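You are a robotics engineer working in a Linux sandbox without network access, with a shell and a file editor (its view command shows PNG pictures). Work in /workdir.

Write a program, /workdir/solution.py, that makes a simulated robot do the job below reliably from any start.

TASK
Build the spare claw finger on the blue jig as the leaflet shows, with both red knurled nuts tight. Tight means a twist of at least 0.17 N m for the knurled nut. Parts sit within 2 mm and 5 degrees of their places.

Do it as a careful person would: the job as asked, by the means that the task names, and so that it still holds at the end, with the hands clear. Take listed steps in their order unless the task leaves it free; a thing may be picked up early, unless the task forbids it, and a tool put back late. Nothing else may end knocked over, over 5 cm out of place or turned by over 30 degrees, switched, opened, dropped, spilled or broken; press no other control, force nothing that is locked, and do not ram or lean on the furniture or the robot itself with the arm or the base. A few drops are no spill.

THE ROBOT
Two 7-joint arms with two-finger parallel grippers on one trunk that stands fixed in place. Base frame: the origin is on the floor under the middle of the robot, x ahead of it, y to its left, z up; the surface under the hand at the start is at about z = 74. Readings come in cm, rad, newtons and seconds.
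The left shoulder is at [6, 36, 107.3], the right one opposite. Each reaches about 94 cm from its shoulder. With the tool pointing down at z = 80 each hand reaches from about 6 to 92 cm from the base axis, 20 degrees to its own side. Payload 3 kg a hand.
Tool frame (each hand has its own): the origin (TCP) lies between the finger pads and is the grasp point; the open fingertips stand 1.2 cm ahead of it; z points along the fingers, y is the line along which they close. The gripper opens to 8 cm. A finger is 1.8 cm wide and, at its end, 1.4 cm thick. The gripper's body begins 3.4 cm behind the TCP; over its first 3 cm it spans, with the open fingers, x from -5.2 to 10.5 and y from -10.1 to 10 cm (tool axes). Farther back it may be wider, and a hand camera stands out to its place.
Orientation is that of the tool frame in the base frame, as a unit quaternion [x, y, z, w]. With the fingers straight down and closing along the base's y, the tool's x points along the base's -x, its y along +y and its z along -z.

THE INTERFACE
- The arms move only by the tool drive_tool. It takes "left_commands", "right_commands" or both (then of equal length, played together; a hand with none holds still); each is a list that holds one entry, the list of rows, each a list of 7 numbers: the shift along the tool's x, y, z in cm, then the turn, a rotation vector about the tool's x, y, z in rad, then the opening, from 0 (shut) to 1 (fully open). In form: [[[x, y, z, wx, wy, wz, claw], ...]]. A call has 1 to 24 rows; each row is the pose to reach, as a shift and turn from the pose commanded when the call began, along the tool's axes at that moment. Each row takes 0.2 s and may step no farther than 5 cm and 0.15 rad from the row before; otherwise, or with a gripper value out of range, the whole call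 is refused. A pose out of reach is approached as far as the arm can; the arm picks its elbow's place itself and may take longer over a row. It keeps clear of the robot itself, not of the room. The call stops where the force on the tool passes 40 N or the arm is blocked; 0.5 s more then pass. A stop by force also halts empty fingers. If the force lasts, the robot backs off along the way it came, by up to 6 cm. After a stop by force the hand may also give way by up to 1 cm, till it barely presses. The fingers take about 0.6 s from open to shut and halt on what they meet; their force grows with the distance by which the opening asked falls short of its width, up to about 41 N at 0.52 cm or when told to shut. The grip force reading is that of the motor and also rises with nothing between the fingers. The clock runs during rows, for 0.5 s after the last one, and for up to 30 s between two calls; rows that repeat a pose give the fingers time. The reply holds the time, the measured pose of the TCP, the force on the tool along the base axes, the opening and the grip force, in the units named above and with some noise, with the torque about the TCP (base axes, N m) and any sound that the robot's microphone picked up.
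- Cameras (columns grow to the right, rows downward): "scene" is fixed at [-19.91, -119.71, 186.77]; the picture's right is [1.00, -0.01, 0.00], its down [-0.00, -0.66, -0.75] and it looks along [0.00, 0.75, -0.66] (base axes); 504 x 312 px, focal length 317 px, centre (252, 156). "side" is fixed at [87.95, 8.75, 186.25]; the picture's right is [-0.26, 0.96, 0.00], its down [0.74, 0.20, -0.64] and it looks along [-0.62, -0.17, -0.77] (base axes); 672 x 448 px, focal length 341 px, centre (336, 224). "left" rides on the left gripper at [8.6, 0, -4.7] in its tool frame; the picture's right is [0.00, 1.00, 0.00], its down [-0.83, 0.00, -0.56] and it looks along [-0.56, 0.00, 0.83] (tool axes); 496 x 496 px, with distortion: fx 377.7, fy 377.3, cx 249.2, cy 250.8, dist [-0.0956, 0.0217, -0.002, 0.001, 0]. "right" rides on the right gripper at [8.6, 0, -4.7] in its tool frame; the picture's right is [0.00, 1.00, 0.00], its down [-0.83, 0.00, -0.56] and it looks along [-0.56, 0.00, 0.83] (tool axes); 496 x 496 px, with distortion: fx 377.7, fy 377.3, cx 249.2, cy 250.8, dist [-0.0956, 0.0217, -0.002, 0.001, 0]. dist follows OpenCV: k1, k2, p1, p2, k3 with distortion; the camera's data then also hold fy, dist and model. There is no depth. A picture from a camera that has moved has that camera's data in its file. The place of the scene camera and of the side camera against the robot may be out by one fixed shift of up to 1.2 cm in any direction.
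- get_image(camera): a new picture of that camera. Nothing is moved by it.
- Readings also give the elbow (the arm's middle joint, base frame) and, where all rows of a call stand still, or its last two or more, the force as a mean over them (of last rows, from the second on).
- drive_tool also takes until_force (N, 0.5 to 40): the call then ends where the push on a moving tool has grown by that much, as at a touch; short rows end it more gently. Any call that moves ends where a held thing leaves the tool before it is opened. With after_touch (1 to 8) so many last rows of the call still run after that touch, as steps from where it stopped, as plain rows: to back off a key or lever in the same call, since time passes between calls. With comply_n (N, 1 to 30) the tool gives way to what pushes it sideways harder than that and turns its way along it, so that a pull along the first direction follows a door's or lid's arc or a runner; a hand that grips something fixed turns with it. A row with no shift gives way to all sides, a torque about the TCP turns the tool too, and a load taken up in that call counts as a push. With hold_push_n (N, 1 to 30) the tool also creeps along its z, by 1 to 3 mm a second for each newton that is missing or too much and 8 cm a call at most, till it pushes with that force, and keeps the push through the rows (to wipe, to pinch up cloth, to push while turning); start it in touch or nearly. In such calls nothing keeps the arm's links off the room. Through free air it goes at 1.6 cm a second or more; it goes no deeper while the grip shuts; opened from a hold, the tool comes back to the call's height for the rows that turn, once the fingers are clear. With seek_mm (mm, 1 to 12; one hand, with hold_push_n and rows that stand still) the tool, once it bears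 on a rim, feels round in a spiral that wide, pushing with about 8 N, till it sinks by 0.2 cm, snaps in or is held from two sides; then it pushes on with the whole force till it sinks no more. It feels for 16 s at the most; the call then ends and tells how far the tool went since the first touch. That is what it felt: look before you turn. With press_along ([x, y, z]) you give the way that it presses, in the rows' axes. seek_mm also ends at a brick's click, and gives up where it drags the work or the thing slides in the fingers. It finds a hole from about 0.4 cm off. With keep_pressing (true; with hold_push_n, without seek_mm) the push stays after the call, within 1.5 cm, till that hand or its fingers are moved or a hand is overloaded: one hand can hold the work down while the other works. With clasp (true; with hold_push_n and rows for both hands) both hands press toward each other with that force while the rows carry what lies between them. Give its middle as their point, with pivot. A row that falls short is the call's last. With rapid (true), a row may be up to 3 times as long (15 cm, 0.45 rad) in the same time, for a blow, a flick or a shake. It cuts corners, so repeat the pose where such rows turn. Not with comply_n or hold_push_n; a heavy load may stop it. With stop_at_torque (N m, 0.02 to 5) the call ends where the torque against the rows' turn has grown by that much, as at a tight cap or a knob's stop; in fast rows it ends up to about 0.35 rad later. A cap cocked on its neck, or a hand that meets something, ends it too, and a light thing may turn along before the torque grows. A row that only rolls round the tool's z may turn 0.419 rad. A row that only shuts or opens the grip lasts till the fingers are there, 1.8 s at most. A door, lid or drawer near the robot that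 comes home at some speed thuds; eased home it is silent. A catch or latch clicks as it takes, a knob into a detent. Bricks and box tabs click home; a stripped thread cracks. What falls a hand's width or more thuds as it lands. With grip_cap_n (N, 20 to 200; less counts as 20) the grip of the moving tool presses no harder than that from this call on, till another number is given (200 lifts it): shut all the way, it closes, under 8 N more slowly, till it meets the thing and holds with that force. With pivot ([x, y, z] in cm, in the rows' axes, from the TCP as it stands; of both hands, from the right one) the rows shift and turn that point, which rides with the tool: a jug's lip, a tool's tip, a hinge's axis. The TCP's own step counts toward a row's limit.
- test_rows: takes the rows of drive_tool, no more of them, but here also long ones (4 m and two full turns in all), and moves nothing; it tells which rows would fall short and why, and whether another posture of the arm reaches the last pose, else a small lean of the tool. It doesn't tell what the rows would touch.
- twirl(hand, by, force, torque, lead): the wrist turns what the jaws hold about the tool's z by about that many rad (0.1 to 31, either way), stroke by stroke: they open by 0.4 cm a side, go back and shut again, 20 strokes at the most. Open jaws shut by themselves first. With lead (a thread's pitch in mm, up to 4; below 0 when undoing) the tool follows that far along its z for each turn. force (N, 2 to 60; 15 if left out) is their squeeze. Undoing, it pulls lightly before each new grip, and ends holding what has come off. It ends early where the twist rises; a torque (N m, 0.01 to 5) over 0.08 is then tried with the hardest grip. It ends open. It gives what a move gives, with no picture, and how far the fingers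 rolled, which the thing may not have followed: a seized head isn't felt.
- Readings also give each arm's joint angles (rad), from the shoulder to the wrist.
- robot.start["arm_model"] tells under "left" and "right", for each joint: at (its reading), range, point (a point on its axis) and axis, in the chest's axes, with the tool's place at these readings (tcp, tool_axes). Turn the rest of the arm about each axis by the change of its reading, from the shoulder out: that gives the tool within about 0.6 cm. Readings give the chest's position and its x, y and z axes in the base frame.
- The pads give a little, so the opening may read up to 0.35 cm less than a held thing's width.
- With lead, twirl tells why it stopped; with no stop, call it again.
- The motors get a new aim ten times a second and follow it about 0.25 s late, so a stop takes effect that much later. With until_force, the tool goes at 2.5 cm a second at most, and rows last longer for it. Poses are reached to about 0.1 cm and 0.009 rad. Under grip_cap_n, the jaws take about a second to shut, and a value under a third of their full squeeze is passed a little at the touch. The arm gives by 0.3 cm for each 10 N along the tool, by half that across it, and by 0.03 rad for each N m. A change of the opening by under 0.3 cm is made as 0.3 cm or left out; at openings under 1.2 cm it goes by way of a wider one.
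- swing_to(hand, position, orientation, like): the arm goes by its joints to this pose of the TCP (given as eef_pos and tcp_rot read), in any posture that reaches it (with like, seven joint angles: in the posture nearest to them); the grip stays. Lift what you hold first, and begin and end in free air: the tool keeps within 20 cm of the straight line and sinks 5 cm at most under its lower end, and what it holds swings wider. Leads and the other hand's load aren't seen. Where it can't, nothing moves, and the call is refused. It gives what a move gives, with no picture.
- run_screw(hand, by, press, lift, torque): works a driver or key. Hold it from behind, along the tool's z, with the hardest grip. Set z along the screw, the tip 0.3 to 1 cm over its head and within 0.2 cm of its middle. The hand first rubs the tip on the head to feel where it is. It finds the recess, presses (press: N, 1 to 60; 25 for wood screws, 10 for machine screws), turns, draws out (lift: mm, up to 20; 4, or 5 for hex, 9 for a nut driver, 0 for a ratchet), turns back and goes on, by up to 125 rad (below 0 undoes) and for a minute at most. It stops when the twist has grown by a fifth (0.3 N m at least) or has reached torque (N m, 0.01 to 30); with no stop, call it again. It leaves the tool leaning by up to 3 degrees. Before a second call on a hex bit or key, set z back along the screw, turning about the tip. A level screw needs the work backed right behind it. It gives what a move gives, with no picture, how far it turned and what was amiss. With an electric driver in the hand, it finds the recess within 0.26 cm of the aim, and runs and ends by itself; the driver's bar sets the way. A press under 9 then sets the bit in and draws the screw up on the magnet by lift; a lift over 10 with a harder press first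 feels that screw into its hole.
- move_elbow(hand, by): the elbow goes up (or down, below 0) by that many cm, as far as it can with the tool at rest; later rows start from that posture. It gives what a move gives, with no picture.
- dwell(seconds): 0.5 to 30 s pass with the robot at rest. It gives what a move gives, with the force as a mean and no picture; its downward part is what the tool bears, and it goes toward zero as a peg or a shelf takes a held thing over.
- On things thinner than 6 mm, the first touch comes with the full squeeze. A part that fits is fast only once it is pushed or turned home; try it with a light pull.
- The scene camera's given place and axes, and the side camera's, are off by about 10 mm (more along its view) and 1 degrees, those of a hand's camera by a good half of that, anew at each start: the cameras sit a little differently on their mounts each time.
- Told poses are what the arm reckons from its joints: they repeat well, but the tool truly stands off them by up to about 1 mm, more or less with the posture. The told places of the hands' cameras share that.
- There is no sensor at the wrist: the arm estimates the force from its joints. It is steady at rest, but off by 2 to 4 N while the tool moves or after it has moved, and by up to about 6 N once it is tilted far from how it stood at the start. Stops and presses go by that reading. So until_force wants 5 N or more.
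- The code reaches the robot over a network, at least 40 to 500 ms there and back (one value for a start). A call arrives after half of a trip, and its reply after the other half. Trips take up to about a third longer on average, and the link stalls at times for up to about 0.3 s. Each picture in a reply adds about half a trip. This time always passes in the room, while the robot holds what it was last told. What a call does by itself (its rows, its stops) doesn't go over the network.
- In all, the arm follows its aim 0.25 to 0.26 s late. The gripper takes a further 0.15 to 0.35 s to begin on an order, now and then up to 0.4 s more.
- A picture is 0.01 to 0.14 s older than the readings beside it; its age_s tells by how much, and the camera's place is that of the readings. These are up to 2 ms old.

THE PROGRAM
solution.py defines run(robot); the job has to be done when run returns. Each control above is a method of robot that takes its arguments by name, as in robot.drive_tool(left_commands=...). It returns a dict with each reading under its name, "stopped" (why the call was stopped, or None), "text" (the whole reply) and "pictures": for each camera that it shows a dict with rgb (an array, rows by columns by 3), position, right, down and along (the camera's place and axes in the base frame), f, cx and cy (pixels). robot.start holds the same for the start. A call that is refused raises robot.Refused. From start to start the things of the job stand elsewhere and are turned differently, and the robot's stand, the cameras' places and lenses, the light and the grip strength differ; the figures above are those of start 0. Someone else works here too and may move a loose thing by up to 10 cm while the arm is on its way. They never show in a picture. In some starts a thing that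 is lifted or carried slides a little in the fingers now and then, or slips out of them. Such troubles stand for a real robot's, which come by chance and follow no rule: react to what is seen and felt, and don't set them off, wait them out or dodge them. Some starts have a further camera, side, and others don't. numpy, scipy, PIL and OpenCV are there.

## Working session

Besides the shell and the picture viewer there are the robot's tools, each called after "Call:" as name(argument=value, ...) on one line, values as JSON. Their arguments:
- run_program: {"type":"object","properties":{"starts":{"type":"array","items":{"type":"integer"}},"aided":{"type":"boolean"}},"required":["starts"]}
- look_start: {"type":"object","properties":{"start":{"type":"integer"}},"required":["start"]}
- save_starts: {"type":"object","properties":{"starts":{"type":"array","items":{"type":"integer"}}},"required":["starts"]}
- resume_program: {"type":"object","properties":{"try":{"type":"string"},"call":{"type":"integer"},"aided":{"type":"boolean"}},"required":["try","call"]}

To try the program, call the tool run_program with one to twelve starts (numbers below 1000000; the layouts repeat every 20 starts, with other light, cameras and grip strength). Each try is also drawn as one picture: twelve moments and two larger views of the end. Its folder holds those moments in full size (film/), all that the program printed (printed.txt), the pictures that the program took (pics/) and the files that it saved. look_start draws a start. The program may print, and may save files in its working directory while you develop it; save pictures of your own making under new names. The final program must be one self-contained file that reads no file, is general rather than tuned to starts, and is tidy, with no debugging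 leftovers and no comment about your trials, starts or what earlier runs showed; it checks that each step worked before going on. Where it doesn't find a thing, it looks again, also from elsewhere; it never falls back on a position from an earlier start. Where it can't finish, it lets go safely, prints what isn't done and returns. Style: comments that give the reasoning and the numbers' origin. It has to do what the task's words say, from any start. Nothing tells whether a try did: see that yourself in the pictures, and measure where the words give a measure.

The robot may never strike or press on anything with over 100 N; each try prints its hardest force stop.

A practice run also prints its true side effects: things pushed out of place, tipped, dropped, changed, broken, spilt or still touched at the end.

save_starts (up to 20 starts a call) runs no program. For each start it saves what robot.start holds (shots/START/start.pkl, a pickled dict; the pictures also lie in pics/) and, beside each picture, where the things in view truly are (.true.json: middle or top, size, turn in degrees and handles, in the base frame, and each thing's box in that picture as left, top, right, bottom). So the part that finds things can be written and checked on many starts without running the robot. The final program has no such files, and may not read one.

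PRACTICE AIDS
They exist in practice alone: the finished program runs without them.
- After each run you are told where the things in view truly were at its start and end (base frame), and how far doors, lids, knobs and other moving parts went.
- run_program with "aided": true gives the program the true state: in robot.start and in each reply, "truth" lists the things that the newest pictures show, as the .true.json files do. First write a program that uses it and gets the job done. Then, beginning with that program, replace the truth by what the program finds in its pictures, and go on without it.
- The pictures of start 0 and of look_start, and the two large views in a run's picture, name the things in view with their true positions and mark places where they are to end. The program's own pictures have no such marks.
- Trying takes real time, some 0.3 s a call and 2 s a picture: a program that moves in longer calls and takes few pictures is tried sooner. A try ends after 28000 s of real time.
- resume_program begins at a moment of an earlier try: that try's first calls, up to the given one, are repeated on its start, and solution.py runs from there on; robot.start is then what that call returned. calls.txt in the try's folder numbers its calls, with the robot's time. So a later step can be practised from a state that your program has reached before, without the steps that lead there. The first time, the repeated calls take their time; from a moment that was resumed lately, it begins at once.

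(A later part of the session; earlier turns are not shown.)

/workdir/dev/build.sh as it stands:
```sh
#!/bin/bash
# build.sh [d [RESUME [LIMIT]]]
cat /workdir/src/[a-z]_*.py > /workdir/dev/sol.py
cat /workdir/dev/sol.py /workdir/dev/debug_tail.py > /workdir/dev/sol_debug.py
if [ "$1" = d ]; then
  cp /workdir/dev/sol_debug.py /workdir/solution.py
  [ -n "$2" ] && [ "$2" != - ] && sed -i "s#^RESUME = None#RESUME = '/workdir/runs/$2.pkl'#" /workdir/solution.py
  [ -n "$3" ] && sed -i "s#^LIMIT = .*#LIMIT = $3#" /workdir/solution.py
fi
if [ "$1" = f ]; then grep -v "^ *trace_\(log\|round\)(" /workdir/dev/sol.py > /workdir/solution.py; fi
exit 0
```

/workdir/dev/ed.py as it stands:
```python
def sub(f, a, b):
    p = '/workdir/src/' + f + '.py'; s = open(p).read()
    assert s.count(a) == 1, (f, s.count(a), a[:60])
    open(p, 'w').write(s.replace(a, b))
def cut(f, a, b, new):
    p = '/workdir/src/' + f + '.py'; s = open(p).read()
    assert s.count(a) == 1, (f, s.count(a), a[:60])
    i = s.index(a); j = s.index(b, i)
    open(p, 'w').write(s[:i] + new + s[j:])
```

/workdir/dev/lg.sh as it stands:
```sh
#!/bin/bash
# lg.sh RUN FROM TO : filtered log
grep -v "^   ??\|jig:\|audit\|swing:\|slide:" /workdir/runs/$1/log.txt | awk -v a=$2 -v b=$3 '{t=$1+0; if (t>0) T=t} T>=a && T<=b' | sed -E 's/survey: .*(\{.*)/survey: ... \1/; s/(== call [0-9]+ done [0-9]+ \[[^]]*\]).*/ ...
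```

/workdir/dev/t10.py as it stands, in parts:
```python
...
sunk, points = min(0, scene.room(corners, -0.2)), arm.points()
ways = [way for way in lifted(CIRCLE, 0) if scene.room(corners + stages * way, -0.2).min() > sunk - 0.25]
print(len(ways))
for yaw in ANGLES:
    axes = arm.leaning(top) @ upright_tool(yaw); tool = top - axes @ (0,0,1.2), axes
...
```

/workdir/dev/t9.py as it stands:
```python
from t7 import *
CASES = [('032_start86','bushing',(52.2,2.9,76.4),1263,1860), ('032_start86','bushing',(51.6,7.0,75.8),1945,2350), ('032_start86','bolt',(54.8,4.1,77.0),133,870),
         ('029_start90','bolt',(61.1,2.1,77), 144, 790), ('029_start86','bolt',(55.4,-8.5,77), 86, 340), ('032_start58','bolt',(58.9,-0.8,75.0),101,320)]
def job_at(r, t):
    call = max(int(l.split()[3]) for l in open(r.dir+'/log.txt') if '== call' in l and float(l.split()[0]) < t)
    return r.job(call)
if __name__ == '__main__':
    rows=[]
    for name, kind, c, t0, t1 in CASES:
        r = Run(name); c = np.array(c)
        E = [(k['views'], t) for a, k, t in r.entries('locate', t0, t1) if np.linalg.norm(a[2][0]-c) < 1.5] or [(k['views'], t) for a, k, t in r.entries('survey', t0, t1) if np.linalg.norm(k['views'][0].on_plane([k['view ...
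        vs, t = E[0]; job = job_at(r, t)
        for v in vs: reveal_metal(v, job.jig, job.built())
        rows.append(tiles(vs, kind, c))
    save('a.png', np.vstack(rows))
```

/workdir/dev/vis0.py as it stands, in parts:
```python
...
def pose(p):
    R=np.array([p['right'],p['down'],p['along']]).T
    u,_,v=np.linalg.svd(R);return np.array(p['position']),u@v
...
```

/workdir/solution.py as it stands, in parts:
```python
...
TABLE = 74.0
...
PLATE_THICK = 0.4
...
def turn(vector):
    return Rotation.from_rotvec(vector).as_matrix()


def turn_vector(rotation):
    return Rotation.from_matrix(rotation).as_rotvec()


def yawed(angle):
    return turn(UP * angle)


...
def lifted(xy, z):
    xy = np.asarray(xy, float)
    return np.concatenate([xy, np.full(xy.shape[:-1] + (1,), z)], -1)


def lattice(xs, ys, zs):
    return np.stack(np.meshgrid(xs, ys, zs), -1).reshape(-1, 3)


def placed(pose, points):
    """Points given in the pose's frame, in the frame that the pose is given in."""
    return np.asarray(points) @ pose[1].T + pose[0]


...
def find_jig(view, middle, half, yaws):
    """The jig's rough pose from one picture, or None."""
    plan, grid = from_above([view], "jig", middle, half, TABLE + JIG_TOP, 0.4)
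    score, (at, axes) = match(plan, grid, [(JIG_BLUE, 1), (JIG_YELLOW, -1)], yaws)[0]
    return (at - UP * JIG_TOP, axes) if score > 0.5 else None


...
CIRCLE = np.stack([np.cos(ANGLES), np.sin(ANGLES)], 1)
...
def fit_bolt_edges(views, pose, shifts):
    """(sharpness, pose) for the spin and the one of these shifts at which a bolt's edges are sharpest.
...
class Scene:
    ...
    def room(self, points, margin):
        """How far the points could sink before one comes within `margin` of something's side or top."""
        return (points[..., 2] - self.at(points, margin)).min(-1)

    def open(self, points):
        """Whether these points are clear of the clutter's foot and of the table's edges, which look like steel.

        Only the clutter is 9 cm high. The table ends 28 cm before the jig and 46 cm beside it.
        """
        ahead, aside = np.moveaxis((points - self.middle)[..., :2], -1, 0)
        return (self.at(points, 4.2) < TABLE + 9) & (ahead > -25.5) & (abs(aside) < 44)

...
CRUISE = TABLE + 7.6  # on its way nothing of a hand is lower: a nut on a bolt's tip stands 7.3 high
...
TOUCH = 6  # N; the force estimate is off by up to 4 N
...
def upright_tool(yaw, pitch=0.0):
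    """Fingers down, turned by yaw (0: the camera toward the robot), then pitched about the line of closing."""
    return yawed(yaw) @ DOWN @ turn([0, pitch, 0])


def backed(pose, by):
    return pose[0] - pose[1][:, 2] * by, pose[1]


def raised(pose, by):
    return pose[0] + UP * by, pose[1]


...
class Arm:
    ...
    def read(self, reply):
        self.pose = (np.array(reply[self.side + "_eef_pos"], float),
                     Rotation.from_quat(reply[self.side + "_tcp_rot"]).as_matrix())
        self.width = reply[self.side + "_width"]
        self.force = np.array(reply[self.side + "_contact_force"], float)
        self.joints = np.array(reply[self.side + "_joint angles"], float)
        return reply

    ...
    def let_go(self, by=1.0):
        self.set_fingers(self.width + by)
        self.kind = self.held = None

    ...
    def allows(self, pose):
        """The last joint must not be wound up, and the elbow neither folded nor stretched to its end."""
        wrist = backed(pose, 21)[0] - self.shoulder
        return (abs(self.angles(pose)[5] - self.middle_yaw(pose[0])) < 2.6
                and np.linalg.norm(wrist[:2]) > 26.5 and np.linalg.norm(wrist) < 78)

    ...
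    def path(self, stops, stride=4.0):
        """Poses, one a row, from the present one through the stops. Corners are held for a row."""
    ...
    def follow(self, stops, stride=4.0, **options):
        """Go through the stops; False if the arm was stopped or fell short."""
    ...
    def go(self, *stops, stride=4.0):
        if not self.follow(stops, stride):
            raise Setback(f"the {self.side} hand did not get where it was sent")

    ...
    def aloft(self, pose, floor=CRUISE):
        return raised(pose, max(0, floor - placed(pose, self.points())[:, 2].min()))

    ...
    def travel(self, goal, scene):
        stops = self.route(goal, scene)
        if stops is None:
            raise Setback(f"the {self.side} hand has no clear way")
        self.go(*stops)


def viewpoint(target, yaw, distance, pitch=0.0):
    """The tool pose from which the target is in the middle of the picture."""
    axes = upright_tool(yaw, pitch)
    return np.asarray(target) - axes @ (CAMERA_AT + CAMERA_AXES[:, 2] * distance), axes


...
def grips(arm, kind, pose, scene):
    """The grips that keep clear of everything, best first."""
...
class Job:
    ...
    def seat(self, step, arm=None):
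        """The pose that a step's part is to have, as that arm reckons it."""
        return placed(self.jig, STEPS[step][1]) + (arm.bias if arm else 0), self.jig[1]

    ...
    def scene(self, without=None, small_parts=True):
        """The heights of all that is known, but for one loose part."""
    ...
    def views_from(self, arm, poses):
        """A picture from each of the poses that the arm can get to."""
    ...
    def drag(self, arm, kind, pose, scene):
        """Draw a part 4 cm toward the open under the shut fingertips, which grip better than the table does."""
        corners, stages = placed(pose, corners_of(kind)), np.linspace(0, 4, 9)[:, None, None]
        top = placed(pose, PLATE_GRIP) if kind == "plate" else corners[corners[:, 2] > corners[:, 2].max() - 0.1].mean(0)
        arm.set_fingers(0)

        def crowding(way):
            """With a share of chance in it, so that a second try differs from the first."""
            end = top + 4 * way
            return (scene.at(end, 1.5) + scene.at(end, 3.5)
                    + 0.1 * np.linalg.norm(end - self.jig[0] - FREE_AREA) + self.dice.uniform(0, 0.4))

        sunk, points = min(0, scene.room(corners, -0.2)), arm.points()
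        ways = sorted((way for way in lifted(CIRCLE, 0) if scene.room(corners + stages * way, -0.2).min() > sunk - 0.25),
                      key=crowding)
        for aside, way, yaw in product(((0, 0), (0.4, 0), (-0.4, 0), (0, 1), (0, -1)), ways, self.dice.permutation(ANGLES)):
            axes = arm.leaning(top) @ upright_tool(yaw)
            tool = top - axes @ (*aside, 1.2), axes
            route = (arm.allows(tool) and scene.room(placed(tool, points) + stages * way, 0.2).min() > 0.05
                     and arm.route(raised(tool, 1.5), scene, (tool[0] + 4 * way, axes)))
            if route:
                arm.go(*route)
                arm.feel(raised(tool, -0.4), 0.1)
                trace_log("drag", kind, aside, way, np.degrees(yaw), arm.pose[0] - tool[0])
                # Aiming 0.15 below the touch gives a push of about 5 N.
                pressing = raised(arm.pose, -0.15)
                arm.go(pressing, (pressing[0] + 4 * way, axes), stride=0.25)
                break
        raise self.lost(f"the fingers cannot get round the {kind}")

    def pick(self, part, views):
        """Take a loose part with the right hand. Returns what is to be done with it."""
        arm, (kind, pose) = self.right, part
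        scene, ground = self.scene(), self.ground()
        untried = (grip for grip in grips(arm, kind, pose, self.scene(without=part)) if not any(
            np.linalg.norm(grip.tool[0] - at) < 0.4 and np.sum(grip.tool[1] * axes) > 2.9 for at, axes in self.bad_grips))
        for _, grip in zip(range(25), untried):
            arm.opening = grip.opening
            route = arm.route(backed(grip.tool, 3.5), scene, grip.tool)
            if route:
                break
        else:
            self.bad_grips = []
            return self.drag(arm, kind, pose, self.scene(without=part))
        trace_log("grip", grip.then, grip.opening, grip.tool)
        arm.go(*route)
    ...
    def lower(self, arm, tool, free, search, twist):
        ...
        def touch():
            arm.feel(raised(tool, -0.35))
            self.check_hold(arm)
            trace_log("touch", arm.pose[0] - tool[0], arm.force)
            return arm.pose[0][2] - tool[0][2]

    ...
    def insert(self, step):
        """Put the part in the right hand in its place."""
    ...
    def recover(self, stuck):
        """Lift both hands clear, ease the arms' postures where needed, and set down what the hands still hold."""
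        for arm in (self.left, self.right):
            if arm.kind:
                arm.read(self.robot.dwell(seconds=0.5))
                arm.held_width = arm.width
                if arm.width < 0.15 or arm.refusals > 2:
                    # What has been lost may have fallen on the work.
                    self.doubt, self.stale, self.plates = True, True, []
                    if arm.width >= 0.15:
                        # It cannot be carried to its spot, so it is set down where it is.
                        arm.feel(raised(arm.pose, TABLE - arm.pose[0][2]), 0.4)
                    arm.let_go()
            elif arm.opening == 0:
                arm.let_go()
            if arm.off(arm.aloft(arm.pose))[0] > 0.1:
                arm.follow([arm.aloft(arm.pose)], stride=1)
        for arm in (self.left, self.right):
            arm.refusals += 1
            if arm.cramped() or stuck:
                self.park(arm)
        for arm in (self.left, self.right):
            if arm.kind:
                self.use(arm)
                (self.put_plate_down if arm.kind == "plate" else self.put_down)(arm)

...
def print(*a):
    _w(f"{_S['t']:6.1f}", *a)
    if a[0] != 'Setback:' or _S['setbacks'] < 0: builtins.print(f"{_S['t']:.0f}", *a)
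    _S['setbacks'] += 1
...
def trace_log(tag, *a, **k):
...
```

```bash
cd /workdir/runs; ../dev/lg.sh 032_start49 696 860 | grep -v "== call"; ../dev/lg.sh 032_start49 1020 1200 | grep -v "== call" | head -24;  ../dev/lg.sh 032_start60 260 470 | grep -v "== call"
```

```text
 696.5 STRESS drop plate left [52.37 13.54 82.97]
 699.6 Setback: the left hand did not get where it was sent
 714.1 plate: 0.92 [51.15 14.11 74.95] z[ 0.   -0.06  1.  ] x-4 
 716.5 plate: 0.89 [51.16 14.1  74.92] z[-0.   -0.06  1.  ] x-4 
 728.3 drag: plate (0, 0) [-0.5  -0.87  0.  ] 30.00 [ 0.01 -0.04  0.32] 
 732.7 Setback: the fingers cannot get round the plate
 754.4 plate: 0.87 [50.12 12.45 74.82] z[ 0.09 -0.05  0.99] x-4 
 756.8 plate: 0.89 [50.12 12.43 74.81] z[ 0.08 -0.04  1.  ] x-5 
 768.4 drag: plate (0, 0) [-0.26 -0.97  0.  ] 30.00 [0.07 0.04 0.38] 
 772.8 Setback: the fingers cannot get round the plate
 796.2 plate: 0.89 [50.13 12.35 74.4 ] z[0. 0. 1.] x-5 
 798.6 plate: 0.92 [50.13 12.34 74.4 ] z[0. 0. 1.] x-5 
 809.8 drag: plate (0, 0) [-0.97 -0.26  0.  ] 345.00 [0.09 0.03 0.16] 
 814.2 Setback: the fingers cannot get round the plate
 838.1 plate: 0.89 [46.53 11.3  74.4 ] z[0. 0. 1.] x-4 
 840.6 plate: 0.90 [46.54 11.3  74.4 ] z[0. 0. 1.] x-4 
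 845.6 at grip: 0.04 [0.01 0.03 0.02] 
 852.0 inspect: plate 0.73 [ 0.55 -1.24  0.92] [0.02 0.   0.13] [1.64 0.39 0.43] | TRUE [0.05 0.01 0.08] y-103 t0
1032.6 locate: spacer 0.62 [ 46.82 -21.    75.7 ] z[ 0.99 -0.15 -0.06] x-131 | TRUE [-0.02  0.    0.  ] y-104 t89
1032.6 grip: lay it in the open 3.30 [ 46.96 -20.53  76.75] z[-0.04  0.12 -0.99] x-99 
1039.7 last look: 0.11 [-0.02 -0.    0.04] 
1039.7 Setback: the spacer has been moved
1055.6 survey: ... {} 
1075.0 locate: spacer 0.64 [ 46.83 -21.    75.71] z[ 0.99 -0.14 -0.05] x-108 | TRUE [-0.03  0.   -0.01] y-104 t89
1075.0 grip: lay it in the open 3.30 [ 46.95 -20.54  76.77] z[-0.03  0.13 -0.99] x-98 
1081.2 last look: 0.10 [-0.02 -0.    0.05] 
1081.2 Setback: the spacer has been moved
1101.9 survey: ... {} 
1119.8 locate: spacer 0.63 [ 46.82 -21.02  75.75] z[ 0.98 -0.18 -0.  ] x-101 | TRUE [-0.02  0.02 -0.05] y-104 t89
1119.8 grip: lay it in the open 3.30 [ 46.91 -20.49  76.55] z[ 0.01  0.08 -1.  ] x-100 
1126.0 last look: 0.18 [-0.03  0.02  0.01] 
1126.0 Setback: the spacer has been moved
1144.8 survey: ... {} 
1162.8 locate: spacer 0.62 [ 46.83 -21.    75.7 ] z[ 0.99 -0.14 -0.04] x-128 | TRUE [-0.03 -0.    0.  ] y-104 t89
1162.8 grip: lay it in the open 3.30 [ 46.89 -20.86  76.69] z[-0.06 -0.14 -0.99] x-98 
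1169.7 last look: 0.43 [-0.05  0.    0.05] 
1176.7 at grip: 0.09 [-0.08 -0.01 -0.05] 
1184.6 inspect: spacer 0.69 [ 0.03 -0.    0.97] [-0.  0. -0.] [-0. -0.  0.] | TRUE [ 0.13 -0.02  0.01] y2 t89
1190.6 put down: [  0. 180.] [0.09 0.02 0.08] 
 260.3 STRESS drop plate left [48.86  6.32 82.8 ]
 263.7 Setback: the left hand did not get where it was sent
 277.8 plate: 0.83 [47.51  6.77 76.38] z[-0.04 -0.11  0.99] x4 
 280.0 plate: 0.81 [47.5   6.77 76.33] z[-0.  -0.1  1. ] x4 
 292.6 drag: plate (0, 0) [-0.87 -0.5   0.  ] 150.00 [ 0.08 -0.09  0.24] 
 297.1 Setback: the fingers cannot get round the plate
 318.1 plate: 0.77 [46.75  6.55 75.86] z[-0.05 -0.17  0.98] x-0 
 320.4 plate: 0.66 [46.72  6.55 75.8 ] z[-0.03 -0.16  0.99] x-0 
 332.0 drag: plate (0, 0) [-0.87 -0.5   0.  ] 180.00 [ 0.03 -0.09  0.33] 
 336.5 Setback: the fingers cannot get round the plate
 356.5 plate: 0.85 [44.55  5.33 75.41] z[ 0.08 -0.12  0.99] x1 
 358.7 plate: 0.80 [44.55  5.31 75.44] z[ 0.07 -0.12  0.99] x1 
 371.9 drag: plate (0, 0) [-0.5  -0.87  0.  ] 135.00 [ 0.08 -0.02  0.34] 
 376.3 Setback: the fingers cannot get round the plate
 402.7 plate: 0.85 [43.92  4.29 75.02] z[ 0.06 -0.07  1.  ] x1 
 405.0 plate: 0.86 [43.9   4.28 75.07] z[ 0.05 -0.07  1.  ] x1 
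 409.2 at grip: 1.51 [-0.01 -0.16  1.5 ] 
 409.2 Setback: the fingers met something beside the plate
 427.3 plate: 0.88 [43.9   4.3  75.01] z[ 0.05 -0.08  1.  ] x1 
 429.4 plate: 0.86 [43.9   4.29 75.08] z[ 0.04 -0.07  1.  ] x1 
 442.9 drag: plate (0, 0) [-0. -1.  0.] 135.00 [0.04 0.05 0.27] 
 447.4 Setback: the fingers cannot get round the plate
```

```bash
cd /workdir/dev; cat > e4.py <<'EOF'
from ed import *
sub('i_job', '''                # Aiming 0.15 below the touch gives a push of about 5 N.
                pressing = raised(arm.pose, -0.15)
                arm.go(pressing, (pressing[0] + 4 * way, axes), stride=0.25)
''', '''                # Aiming 0.15 below the touch gives a push of about 5 N; a much greater one means that it is jammed.
                pressing = raised(arm.pose, -0.15)
                arm.follow([pressing, (pressing[0] + 4 * way, axes)], 0.25, until_force=3 * TOUCH)
''')
sub('i_job', '''            elif arm.opening == 0:
                arm.let_go()
''', '''            elif arm.opening == 0 and arm.width >= 0.15:
                # This may be a nut on its thread.
                arm.let_go()
''')
EOF
python e4.py; ./build.sh f; awk 'length > 125 {print FILENAME": "FNR": "length}' ../solution.py; cat > lint.py <<'EOF'
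import ast, sys, builtins
src = open('/workdir/solution.py').read(); tree = ast.parse(src)
loads = {n.id for n in ast.walk(tree) if isinstance(n, ast.Name) and isinstance(n.ctx, ast.Load)} | {n.attr for n in ast.walk(tree) if isinstance(n, ast.Attribute) and isinstance(n.ctx, ast.Load)}
for n in ast.walk(tree):
    if isinstance(n, (ast.FunctionDef, ast.ClassDef)) and n.name not in loads and not n.name.startswith('__'): print('unused def', n.name)
    if isinstance(n, ast.Attribute) and isinstance(n.ctx, ast.Store) and n.attr not in loads: print('unused attr', n.attr, n.lineno)
    if isinstance(n, ast.FunctionDef):
        st = {m.id for m in ast.walk(n) if isinstance(m, ast.Name) and isinstance(m.ctx, ast.Store)} | {a.arg for a in n.args.args}
        ld = {m.id for m in ast.walk(n) if isinstance(m, ast.Name) and isinstance(m.ctx, ast.Load)}
        for v in st - ld - {'_', 'self'}: print('unused local', n.name, v)
    if isinstance(n, (ast.Import, ast.ImportFrom)):
        for a in n.names:
            if (a.asname or a.name) not in loads: print('unused import', a.name)
for n in tree.body:
    if isinstance(n, ast.Assign):
        for m in ast.walk(n):
            if isinstance(m, ast.Name) and isinstance(m.ctx, ast.Store) and m.id not in loads: print('unused global', m.id)
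stores = {n.id for n in ast.walk(tree) if isinstance(n, ast.Name) and isinstance(n.ctx, ast.Store)} | {n.name for n in ast.walk(tree) if isinstance(n, (ast.FunctionDef, ast.ClassDef))} | {a.arg for n in ast.walk(tree) if isinstance(n, ast.arguments) for a in n.args + n.kwonlyargs + [x for x in (n.vararg, n.kwarg) if x]} | {(a.asname or a.name) for n in ast.walk(tree) if isinstance(n, (ast.Import, ast.ImportFrom)) for a in n.names} | set(dir(builtins)) | {n.name for n in ast.walk(tree) if isinstance(n, ast.ExceptHandler)}
for n in ast.walk(tree):
    if isinstance(n, ast.Name) and n.id not in stores: print('undefined', n.id, n.lineno)
EOF
python lint.py; head -5 ../solution.py; wc -l ../solution.py
```

```text
../solution.py: 1211: 126
../solution.py: 1413: 126
../solution.py: 1443: 127
../solution.py: 1557: 130
../solution.py: 1564: 126
../solution.py: 1879: 128
unused attr force 950
from collections import Counter, namedtuple
from contextlib import suppress
from itertools import product

import cv2
1956 ../solution.py
```

```bash
cd /workdir/dev; awk 'length > 120 {print FNR": "$0}' ../solution.py
```

```text
490:     level = lifted(pose[0][:2], TABLE + PLATE_THICK if flat else pose[0][2]), yawed(np.arctan2(pose[1][1, 0], pose[1][0, 0]))
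632:     shown = (np.linalg.norm(passing[:, :2], axis=1) > 0.93 * radius) | (passing[:, 2] < shoulder) | (passing[:, 2] > tip)
835:     grid = np.stack(np.meshgrid(ticks + middle[0], ticks + middle[1], heights, indexing="ij"), -1).reshape(len(ticks), -1, 3)
1211:         if arm.allows(grip.tool) and all(scene.room(placed(backed(grip.tool, by), cloud), 0.2) > 0.1 for by in (1, 2.2, 3.5)):
1413:         views = self.views_from(arm, filter(allowed, map(spot, fan if abs(fan[0] - now) < abs(fan[-1] - now) else fan[::-1])))
1443:             views = self.views_from(arm, [viewpoint(self.seat(step)[0], arm.sign * np.radians(yaw), 21) for yaw in (-90, -20)])
1492:         ways = sorted((way for way in lifted(CIRCLE, 0) if scene.room(corners + stages * way, -0.2).min() > sunk - 0.25),
1513:             np.linalg.norm(grip.tool[0] - at) < 0.4 and np.sum(grip.tool[1] * axes) > 2.9 for at, axes in self.bad_grips))
1557:             score, now = fit_bolt_edges([view], pose, lattice(np.linspace(-0.15, 0.15, 13), np.linspace(-0.9, 0.9, 61), 0) @ ways)
1564:             score, now = max(((score - 0.03 * rank, pose) for rank, (score, pose) in enumerate(fits)), key=lambda fit: fit[0])
1609:         giver.travel(giver.aloft((np.array([44, self.jig[0][1] - 4, TABLE]), turn([lean, 0, 0]) @ upright_tool(np.pi / 2)),
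1879:             self.jig = find_jig(view, self.jig[0], 20, turn_vector(self.jig[1])[2] + np.radians(np.arange(-40, 40))) or self.jig
```

```bash
cd /workdir/dev; cat > e5.py <<'EOF'
from ed import *
sub('a_head', 'from collections import Counter, namedtuple\n', '''"""Builds the spare claw finger on its jig, in the leaflet's order.

The hand cameras are first calibrated on the jig. Then the work goes in rounds:
find the next part, grip it, see how it sits in the fingers, lower it by touch,
and count it only once it is seen in its place. A part that lies or is upside
down is first stood up, by way of the left hand if need be. Whatever fails is a
Setback, after which the hands are freed and the table is looked over again.
The right hand handles the small parts, the left one the plates.
"""
from collections import Counter, namedtuple
''')
sub('d_jig', '''    level = lifted(pose[0][:2], TABLE + PLATE_THICK if flat else pose[0][2]), yawed(np.arctan2(pose[1][1, 0], pose[1][0, 0]))
''', '''    height, yaw = TABLE + PLATE_THICK if flat else pose[0][2], np.arctan2(pose[1][1, 0], pose[1][0, 0])
    level = lifted(pose[0][:2], height), yawed(yaw)
''')
sub('e_parts', '''    shown = (np.linalg.norm(passing[:, :2], axis=1) > 0.93 * radius) | (passing[:, 2] < shoulder) | (passing[:, 2] > tip)
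''', '''    beside = np.linalg.norm(passing[:, :2], axis=1) > 0.93 * radius
    shown = beside | (passing[:, 2] < shoulder) | (passing[:, 2] > tip)
''')
sub('f_scene', '''    grid = np.stack(np.meshgrid(ticks + middle[0], ticks + middle[1], heights, indexing="ij"), -1).reshape(len(ticks), -1, 3)
''', '''    grid = lattice(ticks + middle[0], ticks + middle[1], heights).reshape(len(ticks), -1, 3)
''')
sub('h_grip', '''        if arm.allows(grip.tool) and all(scene.room(placed(backed(grip.tool, by), cloud), 0.2) > 0.1 for by in (1, 2.2, 3.5)):
''', '''        approach = (placed(backed(grip.tool, by), cloud) for by in (1, 2.2, 3.5))
        if arm.allows(grip.tool) and all(scene.room(points, 0.2) > 0.1 for points in approach):
''')
sub('i_job', '''        views = self.views_from(arm, filter(allowed, map(spot, fan if abs(fan[0] - now) < abs(fan[-1] - now) else fan[::-1])))
''', '''        nearest_first = fan if abs(fan[0] - now) < abs(fan[-1] - now) else fan[::-1]
        views = self.views_from(arm, filter(allowed, map(spot, nearest_first)))
''')
sub('i_job', '''            views = self.views_from(arm, [viewpoint(self.seat(step)[0], arm.sign * np.radians(yaw), 21) for yaw in (-90, -20)])
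''', '''            views = self.views_from(arm, [viewpoint(self.seat(step)[0], arm.sign * np.radians(yaw), 21)
                                          for yaw in (-90, -20)])
''')
sub('i_job', '''        ways = sorted((way for way in lifted(CIRCLE, 0) if scene.room(corners + stages * way, -0.2).min() > sunk - 0.25),
                      key=crowding)
''', '''        ways = [way for way in lifted(CIRCLE, 0) if scene.room(corners + stages * way, -0.2).min() > sunk - 0.25]
        ways.sort(key=crowding)
''')
sub('i_job', '''        untried = (grip for grip in grips(arm, kind, pose, self.scene(without=part)) if not any(
            np.linalg.norm(grip.tool[0] - at) < 0.4 and np.sum(grip.tool[1] * axes) > 2.9 for at, axes in self.bad_grips))
        for _, grip in zip(range(25), untried):
''', '''
        def untried(grip):
            """No grip within 4 mm and 18 degrees of this one has failed."""
            return not any(np.linalg.norm(grip.tool[0] - at) < 0.4 and np.sum(grip.tool[1] * axes) > 2.9
                           for at, axes in self.bad_grips)

        for _, grip in zip(range(25), filter(untried, grips(arm, kind, pose, self.scene(without=part)))):
''')
sub('i_job', '''            score, now = fit_bolt_edges([view], pose, lattice(np.linspace(-0.15, 0.15, 13), np.linspace(-0.9, 0.9, 61), 0) @ ways)
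''', '''            shifts = lattice(np.linspace(-0.15, 0.15, 13), np.linspace(-0.9, 0.9, 61), 0) @ ways
            score, now = fit_bolt_edges([view], pose, shifts)
''')
sub('i_job', '''            score, now = max(((score - 0.03 * rank, pose) for rank, (score, pose) in enumerate(fits)), key=lambda fit: fit[0])
''', '''            fits = [(score - 0.03 * freedom, fitted) for freedom, (score, fitted) in enumerate(fits)]
            score, now = max(fits, key=lambda fit: fit[0])
''')
sub('i_job', '''        giver.travel(giver.aloft((np.array([44, self.jig[0][1] - 4, TABLE]), turn([lean, 0, 0]) @ upright_tool(np.pi / 2)),
                                 CRUISE + 1), scene)
''', '''        offering = np.array([44, self.jig[0][1] - 4, TABLE]), turn([lean, 0, 0]) @ upright_tool(np.pi / 2)
        giver.travel(giver.aloft(offering, CRUISE + 1), scene)
''')
sub('i_job', '''            self.jig = find_jig(view, self.jig[0], 20, turn_vector(self.jig[1])[2] + np.radians(np.arange(-40, 40))) or self.jig
''', '''            yaws = turn_vector(self.jig[1])[2] + np.radians(np.arange(-40, 40))
            self.jig = find_jig(view, self.jig[0], 20, yaws) or self.jig
''')
sub('g_arm', '''        self.force = np.array(reply[self.side + "_contact_force"], float)
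''', '')
sub('i_job', 'trace_log("touch", arm.pose[0] - tool[0], arm.force)', 'trace_log("touch", arm.pose[0] - tool[0])')
EOF
python e5.py; ./build.sh f;  awk 'length > 120 {print FNR": "$0}' ../solution.py; python lint.py; python t11.py | grep -v locate | cut -c1-150; grep -n "trace_\|open(\|pickle" ../solution.py
```

```text
032_start86 bushing1339:[0] 0.77 0.1 | 1390:[0] 0.77 0.0 | 1446:[0] 0.78 0.2 | 1486:[0] 0.81 0.1 | 1538:[0] 0.78 0.1 | 1594:[0] 0.72 0.7 | 1661:[0] 0.
032_start86 bushing2025:[0] 0.74 0.3 | 2078:[0] 0.72 0.3 | 2135:[0] 0.79 0.4 | 2175:[0] 0.77 0.2 | 2245:[0] 0.79 0.2 | 2319:[0] 0.75 0.3
032_start86 bolt210:[0] 0.72 0.0 | 265:[] 0.65 0.1 | 311:[2] 0.35 1.6 | 370:[] 0.71 0.2 | 410:[0] 0.74 0.1 | 466:[] 0.71 0.2 | 641:[0] 0.67 0.1

029_start90 bolt220:[2] 0.56 0.1 | 325:[2] 0.52 0.1 | 432:[2] 0.53 0.1 | 542:[2] 0.54 0.1 | 648:[0] 0.61 0.1 | 770:[0] 0.62 0.1
029_start86 bolt124:[0] 0.38 1.6 | 155:[6] 0.73 0.0 | 236:[0] 0.77 0.2 | 261:[4] 0.72 0.1 | 297:[0] 0.74 0.3 | 324:[5] 0.72 0.1
032_start58 bolt136:[] 0.51 1.2 | 164:[10] 0.62 1.7 | 306:[4] 0.61 0.2
766:    def open(self, points):
777:        return float(self.open(corners.mean(0))) / (1 + (misfit / 0.7) ** 2)
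856:    score = total / (count + 0.5) * (count > 1.5) * scene.open(grid)
```

```bash
cd /workdir/dev; sed -i 's/def open(self, points)/def searchable(self, points)/; s/self\.open(corners/self.searchable(corners/; s/scene\.open(grid)/scene.searchable(grid)/' ../src/f_scene.py; ./build.sh f; python lint.py; grep -n "\.open(\|searchable" ../solution.py; python -c "import sys; sys.path.insert(0,'..'); import solution"; cd ..; rm -rf src_033; cp -r src src_033; cp solution.py src_033/solution_033.txt
```

```text
766:    def searchable(self, points):
777:        return float(self.searchable(corners.mean(0))) / (1 + (misfit / 0.7) ** 2)
856:    score = total / (count + 0.5) * (count > 1.5) * scene.searchable(grid)
```

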